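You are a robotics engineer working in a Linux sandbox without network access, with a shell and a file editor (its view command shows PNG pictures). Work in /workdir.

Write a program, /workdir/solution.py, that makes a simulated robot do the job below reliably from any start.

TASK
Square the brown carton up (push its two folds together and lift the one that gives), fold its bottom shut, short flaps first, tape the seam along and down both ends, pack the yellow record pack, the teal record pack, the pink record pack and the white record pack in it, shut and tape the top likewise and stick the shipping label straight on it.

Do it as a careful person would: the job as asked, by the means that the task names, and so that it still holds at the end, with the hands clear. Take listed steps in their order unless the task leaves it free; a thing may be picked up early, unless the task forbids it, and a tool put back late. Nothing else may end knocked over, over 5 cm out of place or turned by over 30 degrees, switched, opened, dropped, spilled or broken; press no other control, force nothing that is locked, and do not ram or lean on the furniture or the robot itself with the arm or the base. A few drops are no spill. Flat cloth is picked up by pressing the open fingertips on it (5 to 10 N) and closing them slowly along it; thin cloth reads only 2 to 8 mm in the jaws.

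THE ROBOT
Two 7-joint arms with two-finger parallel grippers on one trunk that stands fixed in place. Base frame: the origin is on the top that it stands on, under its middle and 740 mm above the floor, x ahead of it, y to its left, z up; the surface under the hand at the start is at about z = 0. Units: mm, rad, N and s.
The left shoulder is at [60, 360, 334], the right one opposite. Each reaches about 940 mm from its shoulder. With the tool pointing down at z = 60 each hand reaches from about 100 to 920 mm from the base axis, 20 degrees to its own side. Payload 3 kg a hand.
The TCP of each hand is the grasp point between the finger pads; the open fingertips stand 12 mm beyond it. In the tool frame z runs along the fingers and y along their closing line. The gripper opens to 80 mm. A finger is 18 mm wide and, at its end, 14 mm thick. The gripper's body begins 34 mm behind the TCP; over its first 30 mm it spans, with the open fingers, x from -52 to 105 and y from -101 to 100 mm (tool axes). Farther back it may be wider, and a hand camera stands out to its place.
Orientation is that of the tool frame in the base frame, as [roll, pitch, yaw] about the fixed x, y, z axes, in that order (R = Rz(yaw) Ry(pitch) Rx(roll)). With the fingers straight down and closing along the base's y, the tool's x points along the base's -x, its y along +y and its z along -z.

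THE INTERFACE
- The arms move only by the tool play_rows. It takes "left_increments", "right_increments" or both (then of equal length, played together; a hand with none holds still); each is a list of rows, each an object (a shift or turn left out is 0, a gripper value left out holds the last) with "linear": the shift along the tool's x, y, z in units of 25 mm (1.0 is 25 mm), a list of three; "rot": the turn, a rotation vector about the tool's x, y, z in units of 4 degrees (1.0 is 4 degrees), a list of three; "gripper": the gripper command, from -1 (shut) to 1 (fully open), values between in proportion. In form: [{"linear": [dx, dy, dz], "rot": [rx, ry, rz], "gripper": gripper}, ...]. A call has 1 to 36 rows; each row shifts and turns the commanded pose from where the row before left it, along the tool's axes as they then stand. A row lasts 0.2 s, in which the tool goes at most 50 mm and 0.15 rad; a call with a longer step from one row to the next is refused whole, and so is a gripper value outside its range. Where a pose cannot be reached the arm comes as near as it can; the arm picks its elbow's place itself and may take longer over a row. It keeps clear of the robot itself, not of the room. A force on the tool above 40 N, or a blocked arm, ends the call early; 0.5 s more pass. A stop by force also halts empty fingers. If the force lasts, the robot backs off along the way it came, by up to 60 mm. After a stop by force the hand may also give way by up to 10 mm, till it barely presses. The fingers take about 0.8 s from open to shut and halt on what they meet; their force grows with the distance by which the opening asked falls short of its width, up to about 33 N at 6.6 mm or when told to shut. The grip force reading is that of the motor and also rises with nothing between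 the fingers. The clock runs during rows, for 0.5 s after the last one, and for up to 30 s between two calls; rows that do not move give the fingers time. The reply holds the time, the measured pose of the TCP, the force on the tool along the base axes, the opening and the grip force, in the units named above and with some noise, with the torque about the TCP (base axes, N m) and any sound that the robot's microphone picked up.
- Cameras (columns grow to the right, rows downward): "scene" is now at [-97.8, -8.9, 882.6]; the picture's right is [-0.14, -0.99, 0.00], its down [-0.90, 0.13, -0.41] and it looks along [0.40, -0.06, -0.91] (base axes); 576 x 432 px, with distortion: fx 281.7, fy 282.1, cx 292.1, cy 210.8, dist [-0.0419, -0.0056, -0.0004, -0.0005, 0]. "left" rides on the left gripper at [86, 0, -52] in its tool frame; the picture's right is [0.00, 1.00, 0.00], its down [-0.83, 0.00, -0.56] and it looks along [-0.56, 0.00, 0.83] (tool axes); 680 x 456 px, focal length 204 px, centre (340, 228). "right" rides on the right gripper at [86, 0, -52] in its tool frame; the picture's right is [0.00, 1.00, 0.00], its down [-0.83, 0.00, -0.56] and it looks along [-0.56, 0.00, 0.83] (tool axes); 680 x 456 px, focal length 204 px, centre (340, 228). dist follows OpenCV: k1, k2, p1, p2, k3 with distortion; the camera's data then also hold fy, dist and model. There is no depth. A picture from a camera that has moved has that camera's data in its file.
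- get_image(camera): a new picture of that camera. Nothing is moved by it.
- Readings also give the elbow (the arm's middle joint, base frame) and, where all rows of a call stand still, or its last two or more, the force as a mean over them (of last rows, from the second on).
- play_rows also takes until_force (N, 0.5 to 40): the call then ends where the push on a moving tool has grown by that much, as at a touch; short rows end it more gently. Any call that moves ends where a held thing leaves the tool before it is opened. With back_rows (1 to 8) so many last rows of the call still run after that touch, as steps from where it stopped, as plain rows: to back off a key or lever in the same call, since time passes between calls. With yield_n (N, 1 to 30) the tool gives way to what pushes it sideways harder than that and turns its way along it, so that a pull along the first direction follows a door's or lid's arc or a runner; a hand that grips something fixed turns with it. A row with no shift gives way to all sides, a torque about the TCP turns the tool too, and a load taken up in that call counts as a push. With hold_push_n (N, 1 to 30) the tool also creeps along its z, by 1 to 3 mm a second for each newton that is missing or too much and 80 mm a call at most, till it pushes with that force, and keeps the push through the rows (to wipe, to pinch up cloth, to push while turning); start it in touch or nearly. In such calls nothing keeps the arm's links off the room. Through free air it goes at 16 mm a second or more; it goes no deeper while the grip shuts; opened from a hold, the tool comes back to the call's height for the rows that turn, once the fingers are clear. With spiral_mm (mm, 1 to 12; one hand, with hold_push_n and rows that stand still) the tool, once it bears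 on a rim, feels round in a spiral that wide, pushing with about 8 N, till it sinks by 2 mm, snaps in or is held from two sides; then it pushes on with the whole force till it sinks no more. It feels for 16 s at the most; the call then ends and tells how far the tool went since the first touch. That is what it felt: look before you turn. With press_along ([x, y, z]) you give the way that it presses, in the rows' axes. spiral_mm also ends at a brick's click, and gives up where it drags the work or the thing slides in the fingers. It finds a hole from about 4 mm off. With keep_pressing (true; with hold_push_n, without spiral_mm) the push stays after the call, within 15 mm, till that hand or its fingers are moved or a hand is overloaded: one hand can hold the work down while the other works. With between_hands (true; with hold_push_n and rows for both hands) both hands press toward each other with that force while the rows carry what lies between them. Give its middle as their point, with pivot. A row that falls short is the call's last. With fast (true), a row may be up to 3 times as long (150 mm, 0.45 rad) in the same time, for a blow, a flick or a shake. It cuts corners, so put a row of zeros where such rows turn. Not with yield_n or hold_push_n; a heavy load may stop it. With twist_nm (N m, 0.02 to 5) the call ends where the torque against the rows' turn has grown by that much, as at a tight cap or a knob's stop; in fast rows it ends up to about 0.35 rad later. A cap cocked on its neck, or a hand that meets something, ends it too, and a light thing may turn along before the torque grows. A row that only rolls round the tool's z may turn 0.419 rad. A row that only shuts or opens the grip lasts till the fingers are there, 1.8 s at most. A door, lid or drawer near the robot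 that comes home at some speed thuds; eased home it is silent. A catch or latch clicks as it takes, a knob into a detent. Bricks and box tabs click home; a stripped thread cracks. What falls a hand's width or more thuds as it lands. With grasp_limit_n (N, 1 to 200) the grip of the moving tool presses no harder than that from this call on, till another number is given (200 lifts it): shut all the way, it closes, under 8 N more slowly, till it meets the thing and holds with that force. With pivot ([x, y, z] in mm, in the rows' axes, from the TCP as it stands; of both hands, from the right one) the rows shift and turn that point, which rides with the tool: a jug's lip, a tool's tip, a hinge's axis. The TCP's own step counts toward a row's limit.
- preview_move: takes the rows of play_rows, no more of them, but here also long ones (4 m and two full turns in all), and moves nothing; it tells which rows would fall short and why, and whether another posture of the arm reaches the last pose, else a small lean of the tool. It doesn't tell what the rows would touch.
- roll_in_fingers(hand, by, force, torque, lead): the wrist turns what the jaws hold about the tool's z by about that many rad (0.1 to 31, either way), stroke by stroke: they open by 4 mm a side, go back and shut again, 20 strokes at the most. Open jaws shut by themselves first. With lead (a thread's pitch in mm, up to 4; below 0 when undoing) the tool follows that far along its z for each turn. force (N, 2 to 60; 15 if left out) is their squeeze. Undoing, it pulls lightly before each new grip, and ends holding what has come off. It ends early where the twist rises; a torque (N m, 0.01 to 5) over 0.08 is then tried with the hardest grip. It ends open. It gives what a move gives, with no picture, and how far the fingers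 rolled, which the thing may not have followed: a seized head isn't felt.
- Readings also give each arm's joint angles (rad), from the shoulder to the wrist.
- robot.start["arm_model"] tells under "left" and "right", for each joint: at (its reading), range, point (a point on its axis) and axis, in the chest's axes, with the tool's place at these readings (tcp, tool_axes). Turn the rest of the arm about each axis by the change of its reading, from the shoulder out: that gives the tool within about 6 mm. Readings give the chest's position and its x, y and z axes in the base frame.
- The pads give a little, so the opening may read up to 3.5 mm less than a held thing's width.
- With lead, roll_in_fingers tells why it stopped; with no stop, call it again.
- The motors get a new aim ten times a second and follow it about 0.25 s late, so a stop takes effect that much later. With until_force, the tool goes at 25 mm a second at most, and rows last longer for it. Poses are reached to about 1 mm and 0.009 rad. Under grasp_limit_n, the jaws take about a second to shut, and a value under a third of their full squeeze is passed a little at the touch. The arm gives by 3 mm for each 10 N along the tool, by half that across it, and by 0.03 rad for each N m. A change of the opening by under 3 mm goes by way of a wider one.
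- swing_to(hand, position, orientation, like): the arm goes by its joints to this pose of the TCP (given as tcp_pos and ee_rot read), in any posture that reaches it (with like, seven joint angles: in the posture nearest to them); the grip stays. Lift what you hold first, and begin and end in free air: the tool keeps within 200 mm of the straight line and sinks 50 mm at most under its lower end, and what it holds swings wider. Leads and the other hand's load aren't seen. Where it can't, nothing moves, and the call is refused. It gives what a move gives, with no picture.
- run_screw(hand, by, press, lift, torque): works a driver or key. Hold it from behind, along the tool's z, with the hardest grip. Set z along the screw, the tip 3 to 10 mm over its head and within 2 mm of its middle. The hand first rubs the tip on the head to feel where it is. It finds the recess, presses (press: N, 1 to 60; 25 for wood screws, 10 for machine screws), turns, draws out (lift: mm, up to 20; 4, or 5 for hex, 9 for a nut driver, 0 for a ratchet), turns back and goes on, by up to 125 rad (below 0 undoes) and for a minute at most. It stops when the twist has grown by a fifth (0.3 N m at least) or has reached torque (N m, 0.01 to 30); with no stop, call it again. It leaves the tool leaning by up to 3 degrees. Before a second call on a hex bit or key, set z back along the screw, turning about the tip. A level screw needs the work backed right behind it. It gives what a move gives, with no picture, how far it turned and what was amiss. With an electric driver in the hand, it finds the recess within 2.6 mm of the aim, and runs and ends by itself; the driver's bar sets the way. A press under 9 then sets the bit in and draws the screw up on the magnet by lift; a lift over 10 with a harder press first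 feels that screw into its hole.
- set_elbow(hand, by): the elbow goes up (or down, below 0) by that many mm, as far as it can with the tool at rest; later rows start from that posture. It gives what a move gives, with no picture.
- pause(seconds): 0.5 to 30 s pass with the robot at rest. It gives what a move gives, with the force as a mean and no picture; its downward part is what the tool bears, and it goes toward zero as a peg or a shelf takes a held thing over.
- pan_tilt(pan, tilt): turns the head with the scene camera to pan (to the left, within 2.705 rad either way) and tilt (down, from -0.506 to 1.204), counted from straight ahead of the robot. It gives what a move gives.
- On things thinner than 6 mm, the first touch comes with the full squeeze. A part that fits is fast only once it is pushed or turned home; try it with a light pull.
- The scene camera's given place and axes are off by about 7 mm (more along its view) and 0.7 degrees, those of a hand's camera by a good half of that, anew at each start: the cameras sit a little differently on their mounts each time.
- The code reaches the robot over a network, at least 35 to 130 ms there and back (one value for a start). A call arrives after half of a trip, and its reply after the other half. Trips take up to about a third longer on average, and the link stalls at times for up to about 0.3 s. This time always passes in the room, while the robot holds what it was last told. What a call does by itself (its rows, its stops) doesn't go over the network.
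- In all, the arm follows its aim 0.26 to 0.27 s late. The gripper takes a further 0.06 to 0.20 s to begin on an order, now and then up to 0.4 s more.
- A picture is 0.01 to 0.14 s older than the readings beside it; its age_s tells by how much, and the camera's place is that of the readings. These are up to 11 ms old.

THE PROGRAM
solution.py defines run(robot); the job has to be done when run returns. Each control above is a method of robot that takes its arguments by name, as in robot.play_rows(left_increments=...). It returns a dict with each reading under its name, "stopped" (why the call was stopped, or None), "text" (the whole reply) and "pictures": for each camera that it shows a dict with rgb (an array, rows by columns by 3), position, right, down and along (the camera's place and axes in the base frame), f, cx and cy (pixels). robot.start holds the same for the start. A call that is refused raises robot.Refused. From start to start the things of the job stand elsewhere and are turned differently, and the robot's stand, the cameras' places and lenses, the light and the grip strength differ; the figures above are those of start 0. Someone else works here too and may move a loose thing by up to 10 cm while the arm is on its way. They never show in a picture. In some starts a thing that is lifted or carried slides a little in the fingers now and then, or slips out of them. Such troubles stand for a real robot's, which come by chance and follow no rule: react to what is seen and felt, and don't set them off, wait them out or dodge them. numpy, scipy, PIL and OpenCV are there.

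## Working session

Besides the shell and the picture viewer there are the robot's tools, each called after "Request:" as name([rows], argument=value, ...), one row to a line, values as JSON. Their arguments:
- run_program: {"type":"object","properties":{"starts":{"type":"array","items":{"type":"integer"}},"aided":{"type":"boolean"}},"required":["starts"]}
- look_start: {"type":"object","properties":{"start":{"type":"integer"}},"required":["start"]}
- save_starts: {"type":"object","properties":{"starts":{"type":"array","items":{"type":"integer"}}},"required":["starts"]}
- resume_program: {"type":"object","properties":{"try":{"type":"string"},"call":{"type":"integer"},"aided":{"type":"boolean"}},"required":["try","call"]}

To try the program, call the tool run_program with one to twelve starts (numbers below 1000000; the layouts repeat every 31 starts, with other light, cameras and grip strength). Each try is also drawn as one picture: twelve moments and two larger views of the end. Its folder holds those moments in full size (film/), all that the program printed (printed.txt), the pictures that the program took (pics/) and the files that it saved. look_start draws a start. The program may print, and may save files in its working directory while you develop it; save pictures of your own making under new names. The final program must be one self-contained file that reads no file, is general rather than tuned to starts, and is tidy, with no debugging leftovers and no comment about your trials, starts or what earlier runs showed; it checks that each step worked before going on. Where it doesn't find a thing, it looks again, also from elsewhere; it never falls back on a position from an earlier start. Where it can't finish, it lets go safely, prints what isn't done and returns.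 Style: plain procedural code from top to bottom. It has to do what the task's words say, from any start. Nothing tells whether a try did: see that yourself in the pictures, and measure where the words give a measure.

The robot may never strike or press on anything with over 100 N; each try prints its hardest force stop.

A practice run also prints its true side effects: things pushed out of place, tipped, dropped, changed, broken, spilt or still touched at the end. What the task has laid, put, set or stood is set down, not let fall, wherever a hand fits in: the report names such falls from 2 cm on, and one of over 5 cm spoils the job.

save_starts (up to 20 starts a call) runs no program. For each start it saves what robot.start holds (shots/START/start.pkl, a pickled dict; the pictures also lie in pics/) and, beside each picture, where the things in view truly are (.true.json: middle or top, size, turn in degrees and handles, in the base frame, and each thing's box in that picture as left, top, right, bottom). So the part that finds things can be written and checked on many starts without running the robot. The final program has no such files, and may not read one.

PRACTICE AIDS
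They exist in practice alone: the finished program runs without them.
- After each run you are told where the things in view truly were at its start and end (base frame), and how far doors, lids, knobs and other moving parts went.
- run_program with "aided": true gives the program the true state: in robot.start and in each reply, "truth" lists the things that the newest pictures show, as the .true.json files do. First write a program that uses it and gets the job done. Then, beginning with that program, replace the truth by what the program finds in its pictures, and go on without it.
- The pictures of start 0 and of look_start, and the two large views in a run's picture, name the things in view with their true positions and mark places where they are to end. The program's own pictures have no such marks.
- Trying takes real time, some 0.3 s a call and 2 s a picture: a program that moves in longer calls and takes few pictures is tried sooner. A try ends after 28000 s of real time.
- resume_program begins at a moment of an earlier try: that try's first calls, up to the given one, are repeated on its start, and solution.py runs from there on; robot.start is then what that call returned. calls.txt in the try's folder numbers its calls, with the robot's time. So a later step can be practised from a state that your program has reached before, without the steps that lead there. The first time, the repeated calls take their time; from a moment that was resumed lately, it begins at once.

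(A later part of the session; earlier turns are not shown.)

```bash
cd /workdir; sed -n 1,430p src/d_job.py
```

```text
# ---------------------------------------------------------------- looking round

def from_above(y, work):
    """A picture of the table from the right hand, held so far to the left of the robot."""
    hop(R, [viewing(vec(310, y, 415), vec(270, y, 0), -X)], work=work)
    return look(R)


def search(name):
    """Looks for a thing all over the table, from one place after another."""
    last = PLACES[name][0][1] if name in PLACES else 0
    for y in sorted((-640, -400, -170, 60, 220), key=lambda y: abs(y - last)):
        try:
            return see(name, from_above(y, carton(92, 350) + [box((400, -200, 100), (600, 1400, 200))]) + look(SCENE),
                       anywhere=True)
        except Trouble:
            continue
    raise Unseen('the %s is nowhere to be seen' % name)


def stayed(name, *cameras):
    """Looks at a thing again, searches for it if it is gone, and tells whether it has stayed in place."""
    try:
        return see(name, look(*cameras))
    except Unseen:
        search(name)
        return False


def survey():
    """Finds everything on the table."""
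    views = look(L, R, SCENE)
    see_fingers(views[0])
    see_fingers(views[1])
    see_table(views)
    unknown = [box((400, -200, 100), (600, 1400, 200)), box((600, -200, 135), (300, 1400, 270))]
    travel(L, ASIDE[L], unknown)
    views += from_above(-170, unknown) + from_above(-640, unknown) + look(SCENE)
    for name in SHAPES:
        try:
            see(name, views if name == 'leaflet' else views[3:], anywhere=True)
        except Unseen:
            search(name)
    see_table(views)


def corner():
    """The leaflet's near left corner."""
    middle, axes = PLACES['leaflet']
    return middle + axes @ vec(-210, -75, 0) + max(0, 190 * axes[1, 1]) * Y


def carton(flaps, wide=190):
    """Boxes round the carton, once it is square.  Where it is upright, its flaps stand so high."""
    if 'rim' in STATE:
        rim, u = STATE['rim']
        return [box((*rim[:2], (rim[2] + flaps) / 2), (220, wide, rim[2] + flaps), frame(Z, u))]
    if 'lying' in STATE:
        return [box(STATE['lying'][0], (230, 394, 188), frame(Z, STATE['lying'][1]))]
    return []


# ---------------------------------------------------------------- making room
# A grip is the tool's pose in the frame of the thing that it holds.

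PARK_GRIP = 80 * Z, frame(-Z, X)
PACK_BALLS = np.array([(x, 0, z, 24) for x in (-74, -25, 25, 74) for z in (10, 60, 110, 154)])


def holding(origin, axes, grip):
    return origin + axes @ grip[0], axes @ grip[1]


def grasp(name, thinnest, thickest, load):
    """Shuts the right hand, and tells whether the thing is between its fingers."""
    go(R, grip=0, retries=1)
    if thinnest < width(R) < thickest:
        (origin, axes), (p, tool_axes) = PLACES[name], measured(R)
        STATE['held'] = name, ((p - origin) @ axes, axes.T @ tool_axes)
        LOAD[R] = load
        del THINGS[name]
    return R in LOAD


def let_go(place, opening):
    """Opens the right hand on the thing that it has set down at this place."""
    go(R, grip=opening, rest=2)
    del LOAD[R]
    note(STATE.pop('held')[0], place)


def take_pack(name, plan, work=()):
    """Grips a pack and gives the rest of its way.  plan(centre, axes) is that way, from above the pack on."""
    def ways():
        centre, axes = PLACES[name]
        return [plan(centre, axes), plan(centre, rot(Z, 180) @ axes)]

    for _ in range(5):
        k = hop(R, *ways(), work=work)
        if not stayed(name, R):
            continue
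        go(R, moved(ways()[k][1], 40 * Z), grip=48, rest=1)
        if see(name, look(R)):
            way = ways()[k]
            go(R, moved(way[1], 32 * Z), way[1], stride=16)
            if grasp(name, 24, 37, PACK_BALLS):
                return way[2:]
            go(R, grip=48)
        shift(R, 70 * Z)
    raise Trouble('the %s pack cannot be gripped' % name)


def stand_pack(name, centre, grip):
    """Sets the pack, which hangs a little above that place, down on the table."""
    axes = frame(Z, AIM[R][1][:, 0])
    go(R, holding(centre + 12 * Z, axes, see_held(name, grip)), stride=10)
    if not feel({R: -20 * Z}, 4):
        raise Trouble('the %s pack does not meet the table' % name)
    let_go((centre, axes), 44)
    shift(R, 70 * Z)
    see(name, look(R))


def free_spot(name):
    """A place on the right of the table where a pack can stand out of the way."""
    foot = np.array([(u, 0, 40) for u in range(-80, 81, 20)])
    grid = np.array([(x, y, 0) for x in range(-130, -600, -4) for y in range(30, 360, 5)])
    spots = STATE['table'] + grid
    for yaw in (90, 0, 60, 120, 30, 150):
        axes = rot(Z, yaw)
        free = (grid[:, 1] >= 30 + 50 * sin(yaw)) & (length((spots - SHOULDER[R])[:, :2]) > 360)
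        for thing in THINGS.keys() - {name}:
            free &= gap(spots[:, None] + foot @ axes.T, 16, THINGS[thing]).min(1) > (27 if thing in PACKS else 15)
        if free.any():
            return spots[free][np.argmax(spots[free] @ vec(1, -1.5, 0))] + 92 * Z, yaw
    raise Trouble('there is no free place for the %s pack' % name)


def park(name):
    """Stands a pack aside, because the carton needs its place."""
    passing = vec(400, -120, 400), frame(-Z, rot(Z, -120) @ X)

    def plan(centre, axes):
        axes = frame(Z, axes[:, 0] * np.sign(axes[:, 0] @ (SHOULDER[R] - centre)))
        return [holding(centre + by, axes, PARK_GRIP)
                for by in (110 * Z, 0, 20 * Z, vec(max(290 - centre[0], 0), 0, 220))] + [passing]

    def cost(way):
        return strain(R, trace(R, joints(R), [AIM[R]] + way))[0]

    spot, yaw = free_spot(name)
    go(R, *take_pack(name, plan))
    spin = (yaw - azimuth(passing[1][:, 0])) % 180
    halfway = vec(min(430, corner()[0]), -480, 425)
    ways = [[(p, rot(Z, share * angle) @ passing[1])
             for p, share in ((halfway, 0.5), (spot + 330 * Z, 1), (spot + 110 * Z, 1))]
            for angle in (spin - 180, spin)]
    if min(map(cost, ways)) > 0.2:
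        command('set_elbow', hand=R, by=400)
    go(R, *min(ways, key=cost))
    stand_pack(name, spot, PARK_GRIP)


# ---------------------------------------------------------------- squaring the carton up

def left_fold():
    """The middle of the flat carton's left fold, and the direction from there to its right fold."""
    middle, axes = PLACES['carton']
    return middle - 195 * axes[:, 0], axes[:, 0]


def squaring_place():
    """Where the flat carton's left fold is to lie, left of the leaflet, and the direction to its right fold."""
    return vec(min(385, STATE['table'][0] - 232), corner()[1] + 470, 0), -Y


def dragging(fold, u):
    """The way of the left hand that drags the flat carton round the leaflet to the squaring place."""
    goal, u2 = squaring_place()
    ahead = np.cross(Z, u2)
    spin = wrapped(azimuth(u2) - azimuth(u))
    middle, end = fold + 195 * u, goal + 195 * u2
    half = 197 * (cos(spin) + abs(sin(spin)))
    first, second = middle, end
    if (middle - end) @ u2 > 45:
        first, second = (p + ahead * min(0, (corner() - p) @ ahead - reach - 10)
                         for p, reach in ((middle - (half - 150) * u2, half), (end, 200)))
    way = []
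    for p, angle in ((middle, 0), (first, 0), ((2 * first + second) / 3, spin / 2), ((first + 2 * second) / 3, spin),
                     (second, spin), (end, spin)):
        along = rot(Z, angle) @ u
        p = p - 110 * along + 80 * np.cross(Z, along)
        axes = rot(along, -np.clip((450 - p[0]) / 3.5, 0, 40)) @ frame(-Z, np.cross(along, Z))
        axes = rot(np.cross(along, Z), 2) @ axes
        way.append((p + 12 * Z - axes @ vec(-9, 0, 12), axes))
    return [moved(way[0], 80 * Z)] + way


def drag():
    """Drags the flat carton to where both hands can get at its folds."""
    goal, u2 = squaring_place()
    for _ in range(5):
        stayed('carton', SCENE)
        fold, u = left_fold()
        if np.abs(fold + 195 * u - goal - 195 * u2).max() < 22 and u @ u2 > cos(8):
            return
        hop(L, dragging(fold, u))
        if not see('carton', look(L, SCENE)):
            continue
        way = dragging(*left_fold())
        go(L, moved(way[1], 8 * Z), grip=80)
        if not feel({L: -13 * Z}, 3):
            raise Trouble('the flat carton is not under the hand')
        for pose in way[1:]:
            slide(L, pose, 11, 25)
        shift(L, 100 * Z)
        note('carton', (goal + 195 * u2, frame(Z, u2)))
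        travel(L, ASIDE[L])
    raise Trouble('the flat carton does not follow the hand')


def at_folds(crease, u, angle, push, rise=0, tilt=None):
    """Hand poses with a fingertip's edge in each fold of the carton, opened by angle about its lower crease."""
    tilt = np.interp(angle, (12, 40, 134), (0, 18, 62)) if tilt is None else tilt
    poses = {}
    for hand, side, wall, slope, spare in ((L, -u, 210, tilt, 8), (R, u, 180, angle - tilt, 12)):
        axes = leaning(side, min(angle - slope + spare * max(0, 1 - angle / 90), 45, 24 + 1.6 * slope), side)
        tip = crease + wall * (cos(slope) * side + sin(slope) * Z) - push * side + rise * Z
        poses[hand] = tip - axes @ vec(-9, 0, 11.8), axes
    return poses


def square():
    """Pushes the folds together, lifts the right one, and bends the carton past square since it springs back."""
    def bending(squeeze):
        return ([(angle, np.interp(angle, (10, 35, 90, 134), (squeeze, 2.5, 1.5, -2)))
                 for angle in (2, 4, 7, 10, 13, 17, 22, 28, 35, 45, 55, 65, 78, 90, 102, 114, 125, 134)]
                + [(angle, 0, 0, tilt) for angle, tilt in ((118, 52), (104, 40), (94, 28), (90, 17), (86, 7))])

    def ways(stages):
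        return both([{hand: moved(pose, bias[hand]) for hand, pose in at_folds(crease, u, *stage).items()}
                     for stage in stages])

    bias = {L: 0 * Z, R: 0 * Z}
    drag()
    steady = False
    for _ in range(4):
        fold, u = left_fold()
        crease = fold + 210 * u + 20 * np.cross(Z, u) + 4 * Z
        if steady:
            break
        near_flaps = box(fold + 170 * u + 150 * np.cross(u, Z) + 160 * Z, (340, 100, 340), rot(Z, azimuth(u)))
        hop_both(ways([(2, -12, 60), (2, -12)] + bending(7)), [near_flaps])
        steady = see('carton', look(L, R, SCENE))
    play(ways([(2, -12, 12)]), {L: 0, R: 0})
    settle(L, R)
    play(ways([(2, -9)]), stride=4, rest=2)
    bias = {hand: (AIM[hand][0] - measured(hand)[0]) * Z for hand in (L, R)}
    if not feel({L: 20 * u, R: -20 * u}, 5):
        raise Trouble('the hands do not meet the folds')
    for hand, pose in at_folds(crease, u, 2, 0).items():
        bias[hand] += u * ((AIM[hand][0] - pose[0]) @ u)
    play(ways([(2, -2), (2, 7)]), stride=2, rest=2)
    stages = bending(7 + np.clip((25 - (force(R) - force(L)) @ u / 2) / 2.8, -2, 4))
    play(ways(stages[:7]), stride=4, turn=0.05)
    play(ways(stages[7:18]), stride=10, turn=0.05, rest=18)
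    play(ways(stages[18:]), stride=10, turn=0.05)
    play({L: [moved(AIM[L], -12 * u - 8 * Z)], R: [moved(AIM[R], 15 * u + 5 * Z)]}, stride=3)
    play({L: [moved(AIM[L], -70 * u + 60 * Z)], R: [moved(AIM[R], 60 * u + 20 * Z)]}, {L: 80, R: 80})
    STATE['lying'] = fold + 114 * u + 94 * Z, u
    see_lying(look(L, R, SCENE))


# ---------------------------------------------------------------- carrying the carton between both hands

def at_walls(centre, u, roll, lean, half):
    """Hand poses with the open fingertips on the two end walls, the cameras rolled about u from straight up."""
    x = rot(u, roll) @ Z
    return {hand: touching(centre + half * out, out, frame(-out * cos(lean) - x * sin(lean), x))
            for hand, out in ((L, -u), (R, u))}


def turning_place():
    return vec(min(370, STATE['table'][0] - 235), corner()[1] + 135, 0), -Y


def working_place():
    return vec(min(310, corner()[0] - 112), 50, 0), -Y


def carry(plan, see_it):
    """Takes the carton by its end walls and sets it down elsewhere.

    plan() gives the stages (centre, direction, roll, lean) of its way.
    """
    def ways(stages, half):
        return [at_walls(*stage, half) for stage in stages]

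    for _ in range(3):
        stages = plan()
        hop_both(both(ways([(stages[0][0] + 25 * Z, *stages[0][1:])], 165) + ways(stages[:1], 128)
                      + ways(stages, 109) + ways(stages[-1:], 150)), carton(2))
        if see_it(look(L, R, SCENE)):
            break
    stages = plan()
    play(both(ways(stages[:1], 128)), {L: 80, R: 80}, stride=20, rest=1)
    for half in (106, 104, 102):
        play(both(ways(stages[:1], half)), stride=3, rest=2)
        if (force(R) - force(L)) @ stages[0][1] / 2 > 5:
            break
    else:
        raise Trouble('the carton is not between the hands')
    play(both(ways(stages[1:-1], half)), stride=25, turn=0.08, rest=2, retries=1)
    if (force(R) - force(L)) @ stages[-1][1] / 2 < 2:
        raise Trouble('the carton has left the hands')
    play(both(ways(stages[-1:], half)), stride=3, rest=1, retries=1)
    play(both(ways(stages[-1:], 150)), stride=8)


def stand_up():
    """Stands the squared carton on its top flaps at the working place."""
    spot, w = turning_place()
    goal, end = working_place()
    end = rot(Z, 4) @ end

    def plan():
        centre, u = STATE['lying']
        stages = [(centre, u, 40, 0), (centre + 12 * Z, u, 40, 0)]
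        stages += [(spot + (197 * sin(a) + 94 * cos(a) + 12) * Z, w, 40 - a, 0) for a in range(0, 91, 15)]
        stages += [(p, end, -50, 24) for p in (vec(goal[0], spot[1], 209), goal + 209 * Z, goal + 196 * Z)]
        return stages

    carry(plan, see_lying)
    STATE.update(rim=(goal + 297 * Z, end), flaps=(0, 0, 0))


def turn_over():
    """Stands the carton on its taped bottom."""
    spot, w = turning_place()
    goal, end = working_place()

    def plan():
        rim, u = STATE['rim']
        stages = [(rim - 123 * Z, u, 90, -15), (rim - 108 * Z, u, 90, -15), (vec(rim[0], spot[1], 220), w, 90, -15)]
        stages += [(spot + 220 * Z, w, roll, 0) for roll in range(90, -91, -30)]
        stages += [(p, end, -90, 15) for p in (vec(goal[0], spot[1], 160), goal + 137 * Z, goal + 124 * Z)]
        return stages

    carry(plan, see_upright)
    STATE.update(rim=(goal + 208 * Z, end), flaps=(0, 0, 0))


# ---------------------------------------------------------------- folding flaps
# rim is the middle between the long flaps' hinges and u runs along them, to the right.
# A flap's angle is 0 where it stands upright and 90 where it is shut.
# STATE['flaps'] holds the angles of the short flaps, the near one and the far one.

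def on_flap(hinge, out, angle, radius, off):
    """A point over a flap's outer face, and the face's normal."""
    normal = out * cos(angle) + Z * sin(angle)
    return hinge + radius * (Z * cos(angle) - out * sin(angle)) + (2 + off) * normal, normal


def at_short_flaps(rim, u, angle, off=0, radius=59):
    far = np.cross(Z, u)
    return {hand: touching(*on_flap(rim + 107 * out - 12 * far - 4 * Z, out, angle, radius - angle / 12, off),
                           rot(Z, 33 * SIGN[hand]) @ leaning(out, 43, -far)) for hand, out in ((L, -u), (R, u))}


def on_short_flaps(rim, u, up):
    far = np.cross(Z, u)
    return touching(rim - 68 * far + (up - 2) * Z, Z, leaning(far, 17, -far), 80)


def from_the_right(u, angle=0):
    splayed = min(angle, 0) / 70
    return rot(Z, 25 + 25 * splayed) @ leaning(u, 60 + 5 * splayed, u) @ rot(Z, 15 * splayed)


def at_far_flap(rim, u, angle, off=0, up=0):
    far = np.cross(Z, u)
    hinge = rim + 91.5 * far + 81 * u + up * Z
    return touching(*on_flap(hinge, far, angle, 77 - abs(angle) / 7, off), from_the_right(u, angle))


def behind_wall(rim, u, off=0, up=0):
    far = np.cross(Z, u)
    return touching(rim + (93.5 + off) * far + 70 * u + (up - 20) * Z, far, from_the_right(u))


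def at_near_flap(rim, u, angle, off=0, up=0):
    near = np.cross(u, Z)
    axes = leaning(near, max(angle, 0) / 6, near)
    hinge = rim + 91.5 * near + (-20 if top_up(rim) else 48) * u
    if angle >= 0:
        point = on_flap(hinge, near, angle, 72, off)[0]
    else:
        point = on_flap(hinge, near, angle, 92, 0)[0] - 20 * Z + off * near
    return point + up * Z - axes @ vec(-9, 0, 12), axes


def astride(rim, u, angle, off=0, up=0):
    """The left hand's fingers on either side of the seam, one of them on the near flap at this angle."""
    near = np.cross(u, Z)
    out = rot(Z, 45) @ near
    axes = leaning(out, 25, out)
    point = on_flap(rim + 91.5 * near - 38 * u, near, angle, 60, off)[0]
    return point + up * Z - axes @ vec(np.interp(angle, (50, 70), (-9, 9)), 40, 12), axes


def beside_seam(rim, u, up):
    near = np.cross(u, Z)
    return touching(rim + 80 * near + (2 + up) * Z, Z, leaning(near, 16, near))


def on_carton(alongs, beyonds, ups):
    """A grid of points, counted from the middle of the rim."""
    rim, u = STATE['rim']
    return rim + np.stack(np.meshgrid(alongs, beyonds, ups), -1).reshape(-1, 3) @ frame(Z, u).T


def top_up(rim):
    return bool(rim[2] < 250)


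def shutting(rim, u):
    """The moves that shut the four upper flaps, creasing each of them, and leave the left hand on them."""
    first, last = (-70, 94) if top_up(rim) else (0, 98)
    fold = sorted({*range(first, 81, 10), 84, 86, 88, 90, *(range(12, 30, 1) if top_up(rim) else ())})
    return dict(
```

```bash
cd /workdir; sed -n 430,860p src/d_job.py
```

```text
    return dict(
        ready=both([at_short_flaps(rim, u, 0, 60), at_short_flaps(rim, u, 0, 8)]),
        fold_short=both([at_short_flaps(rim, u, a) for a in (*range(0, 81, 10), *range(86, last + 1, 2))]),
        leave=both([at_short_flaps(rim, u, a) for a in (85, 70, 55)] + [at_short_flaps(rim, u, 20, 45, 92)]),
        over={L: [on_short_flaps(rim - 100 * u, u, 125), on_short_flaps(rim, u, 125), on_short_flaps(rim, u, 60)],
              R: [at_far_flap(rim + 70 * u, u, 0, -30, 50), at_far_flap(rim + 60 * u, u, first, 20),
                  at_far_flap(rim, u, first, 20)]},
        hold={L: [on_short_flaps(rim, u, up) for up in (4, 2, 0, -2)]},
        fold_far={R: [at_far_flap(rim, u, a) for a in fold + [92]]},
        spring={R: [at_far_flap(rim, u, a) for a in (70, 50, 30, 20)]},
        out={L: [on_short_flaps(rim, u, 125), at_near_flap(rim, u, first, 15, 40 - first)],
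             R: [behind_wall(rim, u, 15, 60), behind_wall(rim, u, 15)]},
        brace={L: [at_near_flap(rim, u, first, 12)], R: [behind_wall(rim, u)]},
        fold_near={L: [at_near_flap(rim, u, a) for a in fold[:-1] + [89]]},
        rise={L: [at_near_flap(rim, u, a) for a in (70, 50, 30)] + [at_near_flap(rim, u, 20, 0, 40)],
              R: [behind_wall(rim, u)] * 3 + [behind_wall(rim, u, 15)]},
        change={L: [astride(rim, u, 20, 10, 50)], R: [behind_wall(rim, u, 15, 60)]},
        again={R: [at_far_flap(rim + 8 * u, u, a) for a in (15, 30, 50, 70, 82, 85, 88, 90, 92)]},
        press={L: [astride(rim, u, a) for a in (15, 30, 50, 70, 82, 85, 88, 90)] + [astride(rim, u, 90, -2)]},
        away={R: [at_far_flap(rim + 8 * u, u, 90, 4), at_far_flap(rim + 40 * u, u, 90, 20),
                  at_far_flap(rim + 80 * u + 30 * np.cross(Z, u), u, 90, 70)]})


def shut():
    """Folds the upper flaps shut, the short ones first.  The left hand stays on them."""
    wide, creased = (-69, 25) if top_up(STATE['rim'][0]) else (0, 47)
    flaps_after = dict(fold_short=(51, wide, wide), fold_far=(86, wide, creased), fold_near=(87, creased, creased),
                       again=(90, creased, 90), press=(90, 90, 90))
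    names = list(shutting(*STATE['rim']))
    if STATE['flaps'][1] > 0:
        names, STATE['flaps'] = names[names.index('change'):], flaps_after['fold_near']
    elif STATE['flaps'][2] > 0:
        names = names[names.index('out'):]
    for _ in range(3):
        rim, u = STATE['rim']
        later = {L: [astride(rim, u, 90, 12), beside_seam(rim, u, 12), beside_seam(rim, u, 0)]}
        hop_both(script([*map(shutting(rim, u).get, names), later]), carton(92) + carton(38, 190 - 180 * sin(wide)))
        if see_upright(look(L, R, SCENE)):
            break
    grips = {'over': {L: 80}, names[0]: {L: 80, R: 0}, 'ready': {L: 0, R: 0}}
    for name in names:
        if name in ('over', 'brace', 'again', 'press'):
            see_upright(look(L, R, SCENE))
        play(shutting(*STATE['rim'])[name], grips.get(name), retries=2, rest=12 if name.startswith('fold') else 2,
             stride=25 if name in ('ready', 'leave', 'over', 'out', 'rise', 'change', 'away') else 8)
        STATE['flaps'] = flaps_after.get(name, STATE['flaps'])
    if abs(bear_down(L, 9)[2]) > 6:
        raise Trouble('the flaps do not lie flat')


def in_long_flaps(rim, u, angle, off=0, up=0):
    """Hand poses with the shut fingertips on the inside of the long flaps, these being bent outward by angle."""
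    return {hand: touching(*on_flap(rim + 91.5 * out - 20 * u + up * Z, -out, angle, 74 - angle / 10, off),
                           leaning(out, max(6 - angle / 10, -3), out))
            for hand, out in ((L, np.cross(u, Z)), (R, np.cross(Z, u)))}


def splay():
    """Bends the long top flaps outward, so that a hand can set the packs right down in the carton."""
    def ways(stages):
        return both([in_long_flaps(*STATE['rim'], *stage) for stage in stages])

    outward = [(angle,) for angle in (*range(0, 121, 10), 124, 127, 130)]
    for _ in range(3):
        hop_both(ways([(0, 10, 60), (0, 10)] + outward), carton(92))
        if see_upright(look(L, R, SCENE)):
            break
    play(ways([(0, 10, 60)]), {L: 0, R: 0}, rest=4)
    play(ways([(0, 10)]), stride=10)
    play(ways(outward), stride=7, rest=8, retries=1)
    STATE['flaps'] = 0, -69, -69
    play(ways([(angle,) for angle in range(120, 69, -10)]), stride=8)
    play({hand: [moved(AIM[hand], 90 * Z)] for hand in (L, R)})
    travel(L, ASIDE[L], carton(92, 350))


# ---------------------------------------------------------------- packing

PACK_GRIP = vec(-6, 0, 85), rot(Y, -5) @ frame(-Z, X)
SLOTS = ((71, 8), (36, 6.5), (-71, -8), (-17.5, 0))  # how far beyond the middle each pack stands, and its lean


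def into_slot(slot, lean, grip=PACK_GRIP):
    """The way down into the carton; the pack leans so that a finger fits between it and the wall."""
    rim, u = STATE['rim']
    axes = rot(u, lean) @ frame(Z, u)
    centre = vec(*rim[:2], 8 + 16 * abs(sin(lean))) - 4 * u + 92 * axes[:, 2]
    return [holding(centre + (slot - inward * np.sign(lean)) * np.cross(Z, u) + up * Z, axes, grip)
            for up, inward in ((315, 12), (28, 12), (10, 0))]


def stow(name, slot, lean):
    """Stands a pack in the carton."""
    def plan(centre, axes):
        spin = wrapped(azimuth(STATE['rim'][1]) - azimuth(axes[:, 0]) - 75) + 75
        stages = [(centre + up * Z, 0) for up in (100, 0, 245)]
        stages += [(vec(min(430, corner()[0]), -450, 357), spin / 3), (vec(380, -200, 407), spin * 2 / 3)]
        return [holding(p, rot(Z, angle) @ axes, PACK_GRIP) for p, angle in stages] + into_slot(slot, lean)

    go(R, *take_pack(name, plan, carton(92, 350))[:3])
    see_upright(look(SCENE))
    go(R, into_slot(slot, lean)[0])
    go(R, *into_slot(slot, lean, see_held(name, PACK_GRIP)), stride=18)
    if not feel({R: -18 * Z}, 4):
        raise Trouble('the %s pack does not meet the bottom of the carton' % name)
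    let_go(PLACES[name], 39)
    del THINGS[name], PLACES[name]
    shift(R, 22 * (Z - AIM[R][1][:, 2]), stride=8, retries=1)
    shift(R, 110 * Z)


def check_pack(name, slot):
    views = look(R, SCENE)
    see_upright(views)
    top = on_carton(range(-80, 81, 10), slot + np.arange(-30, 31, 5), [-18])
    if max(share_of(name, [view], top) for view in views) < 0.15:
        raise Unseen('the %s pack does not show in the carton' % name)


# ---------------------------------------------------------------- taping
# The gun's x runs along its handle toward the roller, and its z along the roll's axis.

GUN_GRIP = vec(-42, -17, 7), frame(vec(sin(33), 0, -cos(33)), X)  # the tool's pose in the gun's frame
ROLLER = vec(141, -51, 0)
GUN_BALLS = np.array([(*(vec(*centre) - GUN_GRIP[0]) @ GUN_GRIP[1], radius) for *centre, radius in
                      [(138, -48, 15, 20), (138, -48, -15, 20), (105, -30, 0, 32)]
                      + [(x, -17, 0, 20) for x in (-90, -140)]
                      + [(36 + 26 * cos(a), 9 + 26 * sin(a), 0, 33) for a in range(0, 360, 60)]])


def over_gun(place, up, grip=GUN_GRIP):
    """The hand's pose over the gun; it leans away from the arm's own base where the gun lies close to it."""
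    p, axes = holding(*place, grip)
    outward = rot(place[1][:, 0], np.clip(0.55 * (235 - length((p - SHOULDER[R])[:2])), 0, 22))
    return p + up * outward @ Z, outward @ axes


def take_gun():
    for _ in range(5):
        hop(R, [over_gun(PLACES['gun'], up) for up in (70, 0, 100)], work=carton(2))
        go(R, grip=50)
        if not stayed('gun', R):
            continue
        place = PLACES['gun']
        STATE.setdefault('gun place', place)
        go(R, over_gun(place, 45))
        settle(R)
        go(R, over_gun(place, 0), stride=12, retries=1)
        if grasp('gun', 15, 30, GUN_BALLS):
            go(R, over_gun(place, 100), stride=25)
            return
        go(R, over_gun(place, 70), grip=50)
    raise Trouble('the tape gun cannot be gripped')


def gun_grip():
    return see_held('gun', (STATE['held'][1][0] * (X + Z) + GUN_GRIP[0] * Y, GUN_GRIP[1]))


def put_gun_back():
    origin, axes = STATE['gun place']
    if R not in LOAD:
        if steps((origin, axes), PLACES['gun'], 40, 0.3) == 1:
            return
        take_gun()
    place = origin - Y * np.clip(235 - length((over_gun((origin, axes), 0)[0] - SHOULDER[R])[:2]), 0, 35), axes
    hop(R, [over_gun(place, up) for up in (90, 0, 70)], work=carton(60))
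    go(R, over_gun(place, 25, gun_grip()), stride=15)
    if not feel({R: -35 * Z}, 2.5, 1):
        raise Trouble('the tape gun does not meet the table')
    let_go(place, 50)
    go(R, over_gun(place, 75), stride=20)
    see('gun', look(R))


def on_seam(grip, along, up, lean, beyond=0, roll=0):
    """The hand's pose with the roller's axis at this place over the seam, the gun leaning ahead by lean."""
    rim, u = STATE['rim']
    far = np.cross(Z, u)
    axes = rot(u, roll) @ frame(far, -Z * cos(lean) - u * sin(lean))
    return holding(rim + along * u + beyond * far + (up + 2) * Z - axes @ ROLLER, axes, grip)


def tape():
    """Rolls tape up the left end, along the seam and down the right end, while the left hand holds the flaps."""
    def way(*stages):
        return [on_seam(grip, *stage) for stage in stages]

    see_upright(look(L, R, SCENE))
    take_gun()
    grip = GUN_GRIP
    lead = way((230, 53, 10, 135, 21), (-60, 53, 10, 135, 21), (-122, 38, 7, 40), (-142, 5, 5), (-140, -60, 2))
    begun = lead + way((-118, -60, 2), (-118, 10, 2), (-88, 10, 0))
    whole = begun + way((70, 10, 51), (121, 10, 51), (121, -62, 51), (121, -62, 41), (170, 0, 45))
    traced = trace(R, postures(R, lead[0]), whole)
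    costs = strain(R, traced, alone=True) + strain(R, trace(R, traced[0], begun))
    take_best([(cost, {R: q}, None) for cost, q in zip(costs, traced[0])], carton(2))
    go(R, *lead[1:], stride=30, rest=2)
    weight = -force(R)[2]
    grip = gun_grip()
    HEARD.clear()
    go(R, *way((-128, -60, 2)), stride=8)
    go(R, *way((-110, -60, 2)), stride=2, rest=2)
    go(R, *way((-110, -3, 2), (-110, 5, 2), (-107, 10, 2), (-97, 10, 2), (-88, 9, 0)), stride=4, rest=2, retries=1)
    if 'rip' not in HEARD:
        raise Trouble('the tape does not come off the roll')
    rim, u = STATE['rim']
    go(L, astride(rim, u, 90, 12), beside_seam(rim, u, 12), stride=10)
    go(L, beside_seam(rim, u, -2), stride=2, rest=2, retries=1)
    bear_down(L, 10)
    go(R, *way((-20, 8, 22)), stride=10, rest=2, retries=1)
    lower = bear_down(R, 5, weight)
    go(R, *[moved(pose, lower) for pose in way((70, 7, 51), (105, 7, 51))], stride=10, retries=1)
    go(R, *way((113, 7, 51), (122, 5, 51), (126, -2, 51), (124, -10, 51), (116, -12, 51), (116, -62, 51)), stride=4)
    for lean in (42, 39, 36):
        go(R, *way((116, -62, lean)), stride=3, rest=2)
        if 'snap' in HEARD:
            break
    else:
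        raise Trouble('the tape is not cut')
    go(R, *way((135, -60, 45), (170, 0, 45)), stride=15)
    go(L, beside_seam(rim, u, 20), beside_seam(rim - 60 * u, u, 70))
    travel(L, ASIDE[L], carton(2))
    views = look(R, SCENE)
    see_upright(views)
    if share_of('orange', views[1:], on_carton(range(-100, 101, 10), (-5, 5), [2])) < 0.7:
        raise Trouble('the tape does not cover the seam')


def seal():
    shut()
    tape()


# ---------------------------------------------------------------- labelling
# A label's place is its middle and the direction from there to the end by which it is taken.

def at_label(middle, free, back, up, slope=38):
    """The hand's pose at the label's corner, the fingers pointing across the label and down by slope."""
    out = np.cross(free, Z)
    return middle + 47 * free + (33 + back) * out + (up - 3) * Z, frame(-out * cos(slope) - Z * sin(slope), -free)


def on_label(middle, free, along, across, up):
    out = np.cross(free, Z)
    side = rot(Z, 35) @ -out
    return touching(middle + along * free + across * out - 8 * side + up * Z, Z, leaning(side, 26, side))


def take_label():
    """Pinches the corner that sticks out of the feeder, lifts the label off and tells which hand has it."""
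    def way():
        middle, axes = PLACES['feeder']
        return [at_label(middle, axes[:, 0], *stage) for stage in ((50, 110), (30, 12), (0, 0), (0, 20), (0, 110))]

    for _ in range(4):
        travel(R, ASIDE[R], carton(2))
        hand = L if ranked(L, way(), carton(2))[0][0] < 0.9 else R
        hop(hand, way(), work=carton(2))
        if see('feeder', look(hand, SCENE)):
            go(hand, way()[1], grip=46, stride=30)
            if see('feeder', look(hand)):
                break
            shift(hand, 100 * Z)
        travel(L, ASIDE[L], carton(2))
    else:
        raise Trouble('the feeder does not stay in place')
    go(hand, way()[1])
    settle(hand)
    go(hand, way()[2], stride=10, rest=1)
    go(hand, way()[3], grip=0, stride=5, rest=2)
    go(hand, way()[4], stride=10)
    middle, axes = PLACES['feeder']
    near_fingers = np.array([(x, y, 108) for x in range(-20, 21, 5) for y in range(-30, 1, 5)])
    if share_of('white', look(hand), middle + near_fingers @ axes.T) < 0.25:
        raise Trouble('the label has not come along')
    LOAD[hand] = np.array([(x, 0, 35, 40) for x in (20, 80)])
    return hand


def label_place():
    rim, u = STATE['rim']
    return rim + 47 * np.cross(u, Z) + 2 * Z, -u


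def labelling(hand, off=0, askew=0):
    """The moves by which one hand lays the label on the near flap, and the other pins it and wipes it down.

    They make up for a label that would lie so far off and askew.
    """
    (middle, free), helper = label_place(), other(hand)
    back = rot(Z, -askew)

    def held(*stages):
        return {hand: [at_label(middle + along * free - back @ (off * (X + Y)), back @ free, out, up, 60)
                       for along, out, up in stages]}

    def pressed(*stages):
        return {helper: [on_label(middle, free, *stage) for stage in stages]}

    return dict(ready={**held((0, -10, 110)), **pressed((-70, -70, 60))},
                lay=held((0, -34, 64), (0, -17, 48), (0, -9, 27)),
                pin=pressed((-45, -27, 25), (-45, -27, 9), (-45, -27, 6)),
                fix=pressed((-45, -27, 0), (-15, -27, 0), (-25, -18, 0)),
                loose=held((0, -8, 32)),
                peel=held((30, 12, 32), (50, 25, 45)),
                away=held((170, 40, 120) if hand == L else (50, 100, 120)),
                wipe=pressed(*[(side * along, across, 0) for side, across in ((1, -27), (-1, -9), (1, 9), (-1, 27))
                               for along in (-46, 46)]))


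def stick_label():
    hand = next(iter(LOAD), None) or take_label()
    helper = other(hand)
    hop_both(script(labelling(hand).values()), carton(2))
    see_upright(look(L, R, SCENE))
    moves = labelling(hand)
    play(moves['ready'], {helper: 0}, stride=25, rest=2)
    play(moves['lay'], stride=6, rest=2)
    seen, askew = see_label(look(L, R, SCENE), *label_place(), held=True)
    if abs(askew) > 3 or length(seen - label_place()[0]) > 7:
        moves = labelling(hand, seen - label_place()[0], askew)
        play(moves['lay'], stride=6, rest=2)
    play(moves['pin'], stride=6, rest=2, retries=1)
    if not feel({helper: -12 * Z}, 2, 0.6):
        raise Trouble('the label is not under the hand')
    for pose in moves['fix'][helper]:
        slide(helper, pose, 5, 7)
    del LOAD[hand]
    play(moves['loose'], {hand: 14}, stride=6, rest=2, retries=1)
    play(moves['peel'], stride=6, rest=2, retries=1)
    play(moves['away'], stride=25, retries=1)
    for pose in moves['wipe'][helper]:
        slide(helper, pose, 5, 7)
    shift(helper, 90 * Z)
    travel(hand, ASIDE[hand], carton(2))


def check_label():
    views = look(L, R)
    for hand in (L, R):
        travel(hand, ASIDE[hand], carton(2))
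    views += look(SCENE)
    see_upright(views)
    if abs(see_label(views, *label_place(), held=False)[1]) > 8:
        raise Trouble('the label is not straight')


# ---------------------------------------------------------------- the job

def retreat():
    """Draws the hands back, and sets down what the right one holds."""
    if 'held' in STATE and width(R) < 10:
        del STATE['held'], LOAD[R]
    for hand in (R, L):
        with suppress(Trouble):
            if hand == R and 'held' in STATE and STATE['held'][0] in PACKS:
                shift(R, max((500 if 'rim' in STATE else 390) - AIM[R][0][2], 1) * Z, stride=15, retries=1)
            elif AIM[hand][0][2] < 420:
                shift(hand, 40 * Z - 40 * AIM[hand][1][:, 2], stride=10, retries=1)
    with suppress(Trouble):
        travel(L, ASIDE[L], carton(92, 350))
    if 'held' in STATE and STATE['held'][0] == 'gun':
        put_gun_back()
    elif 'held' in STATE:
        name, grip = STATE['held']
        centre, axes = PLACES[name]
        way = [holding(centre + up * Z, axes, grip) for up in (245, 30)]
        hop(R, way, work=carton(92, 350))
        go(R, way[1])
        stand_pack(name, centre, PACK_GRIP if 'rim' in STATE else PARK_GRIP)
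    for hand in (R, L):
        travel(hand, ASIDE[hand], carton(92, 350))


def look_again():
    """Finds anew what a mishap may have moved."""
    if 'lying' in STATE:
        with suppress(Trouble):
            (see_upright if 'rim' in STATE else see_lying)(look(SCENE))
    for name in BOUNDS:
        if name in PLACES and name not in THINGS:
            search(name)


def job():
    """(what, step, arguments) for each step, in their order."""
    todo = [('finding the things', survey, ())]
    todo += [('standing the %s pack aside' % name, park, (name,)) for name in reversed(PACKS)]
    todo += [('squaring the carton up', square, ()),
             ('standing it up', stand_up, ()),
             ('shutting and taping the bottom', seal, ()),
             ('laying the tape gun down', put_gun_back, ()),
             ('turning the carton over', turn_over, ()),
             ('opening the top', splay, ())]
    for name, (slot, lean) in zip(PACKS, SLOTS):
        todo += [('packing the %s pack' % name, stow, (name, slot, lean)), ('checking it', check_pack, (name, slot))]
    return todo + [('shutting and taping the top', seal, ()),
                   ('putting the tape gun back', put_gun_back, ()),
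                   ('sticking the label on', stick_label, ()),
                   ('checking the label', check_label, ())]


def run(robot):
    STATE.update(robot=robot, readings=robot.start)
    AIM.update({hand: measured(hand) for hand in (L, R)})
    todo, failures = job(), 0
    while todo and failures < 3:
        what, step, arguments = todo[0]
        try:
            if failures:
                look_again()
            step(*arguments)
            todo, failures = todo[1:], 0
        except (Trouble, robot.Refused) as trouble:
            print('Trouble in %s: %s' % (what, trouble))
            failures += 1
            with suppress(Trouble, robot.Refused):
                retreat()
    if todo:
        print('Not done:', '; '.join(what for what, _, _ in todo))
```

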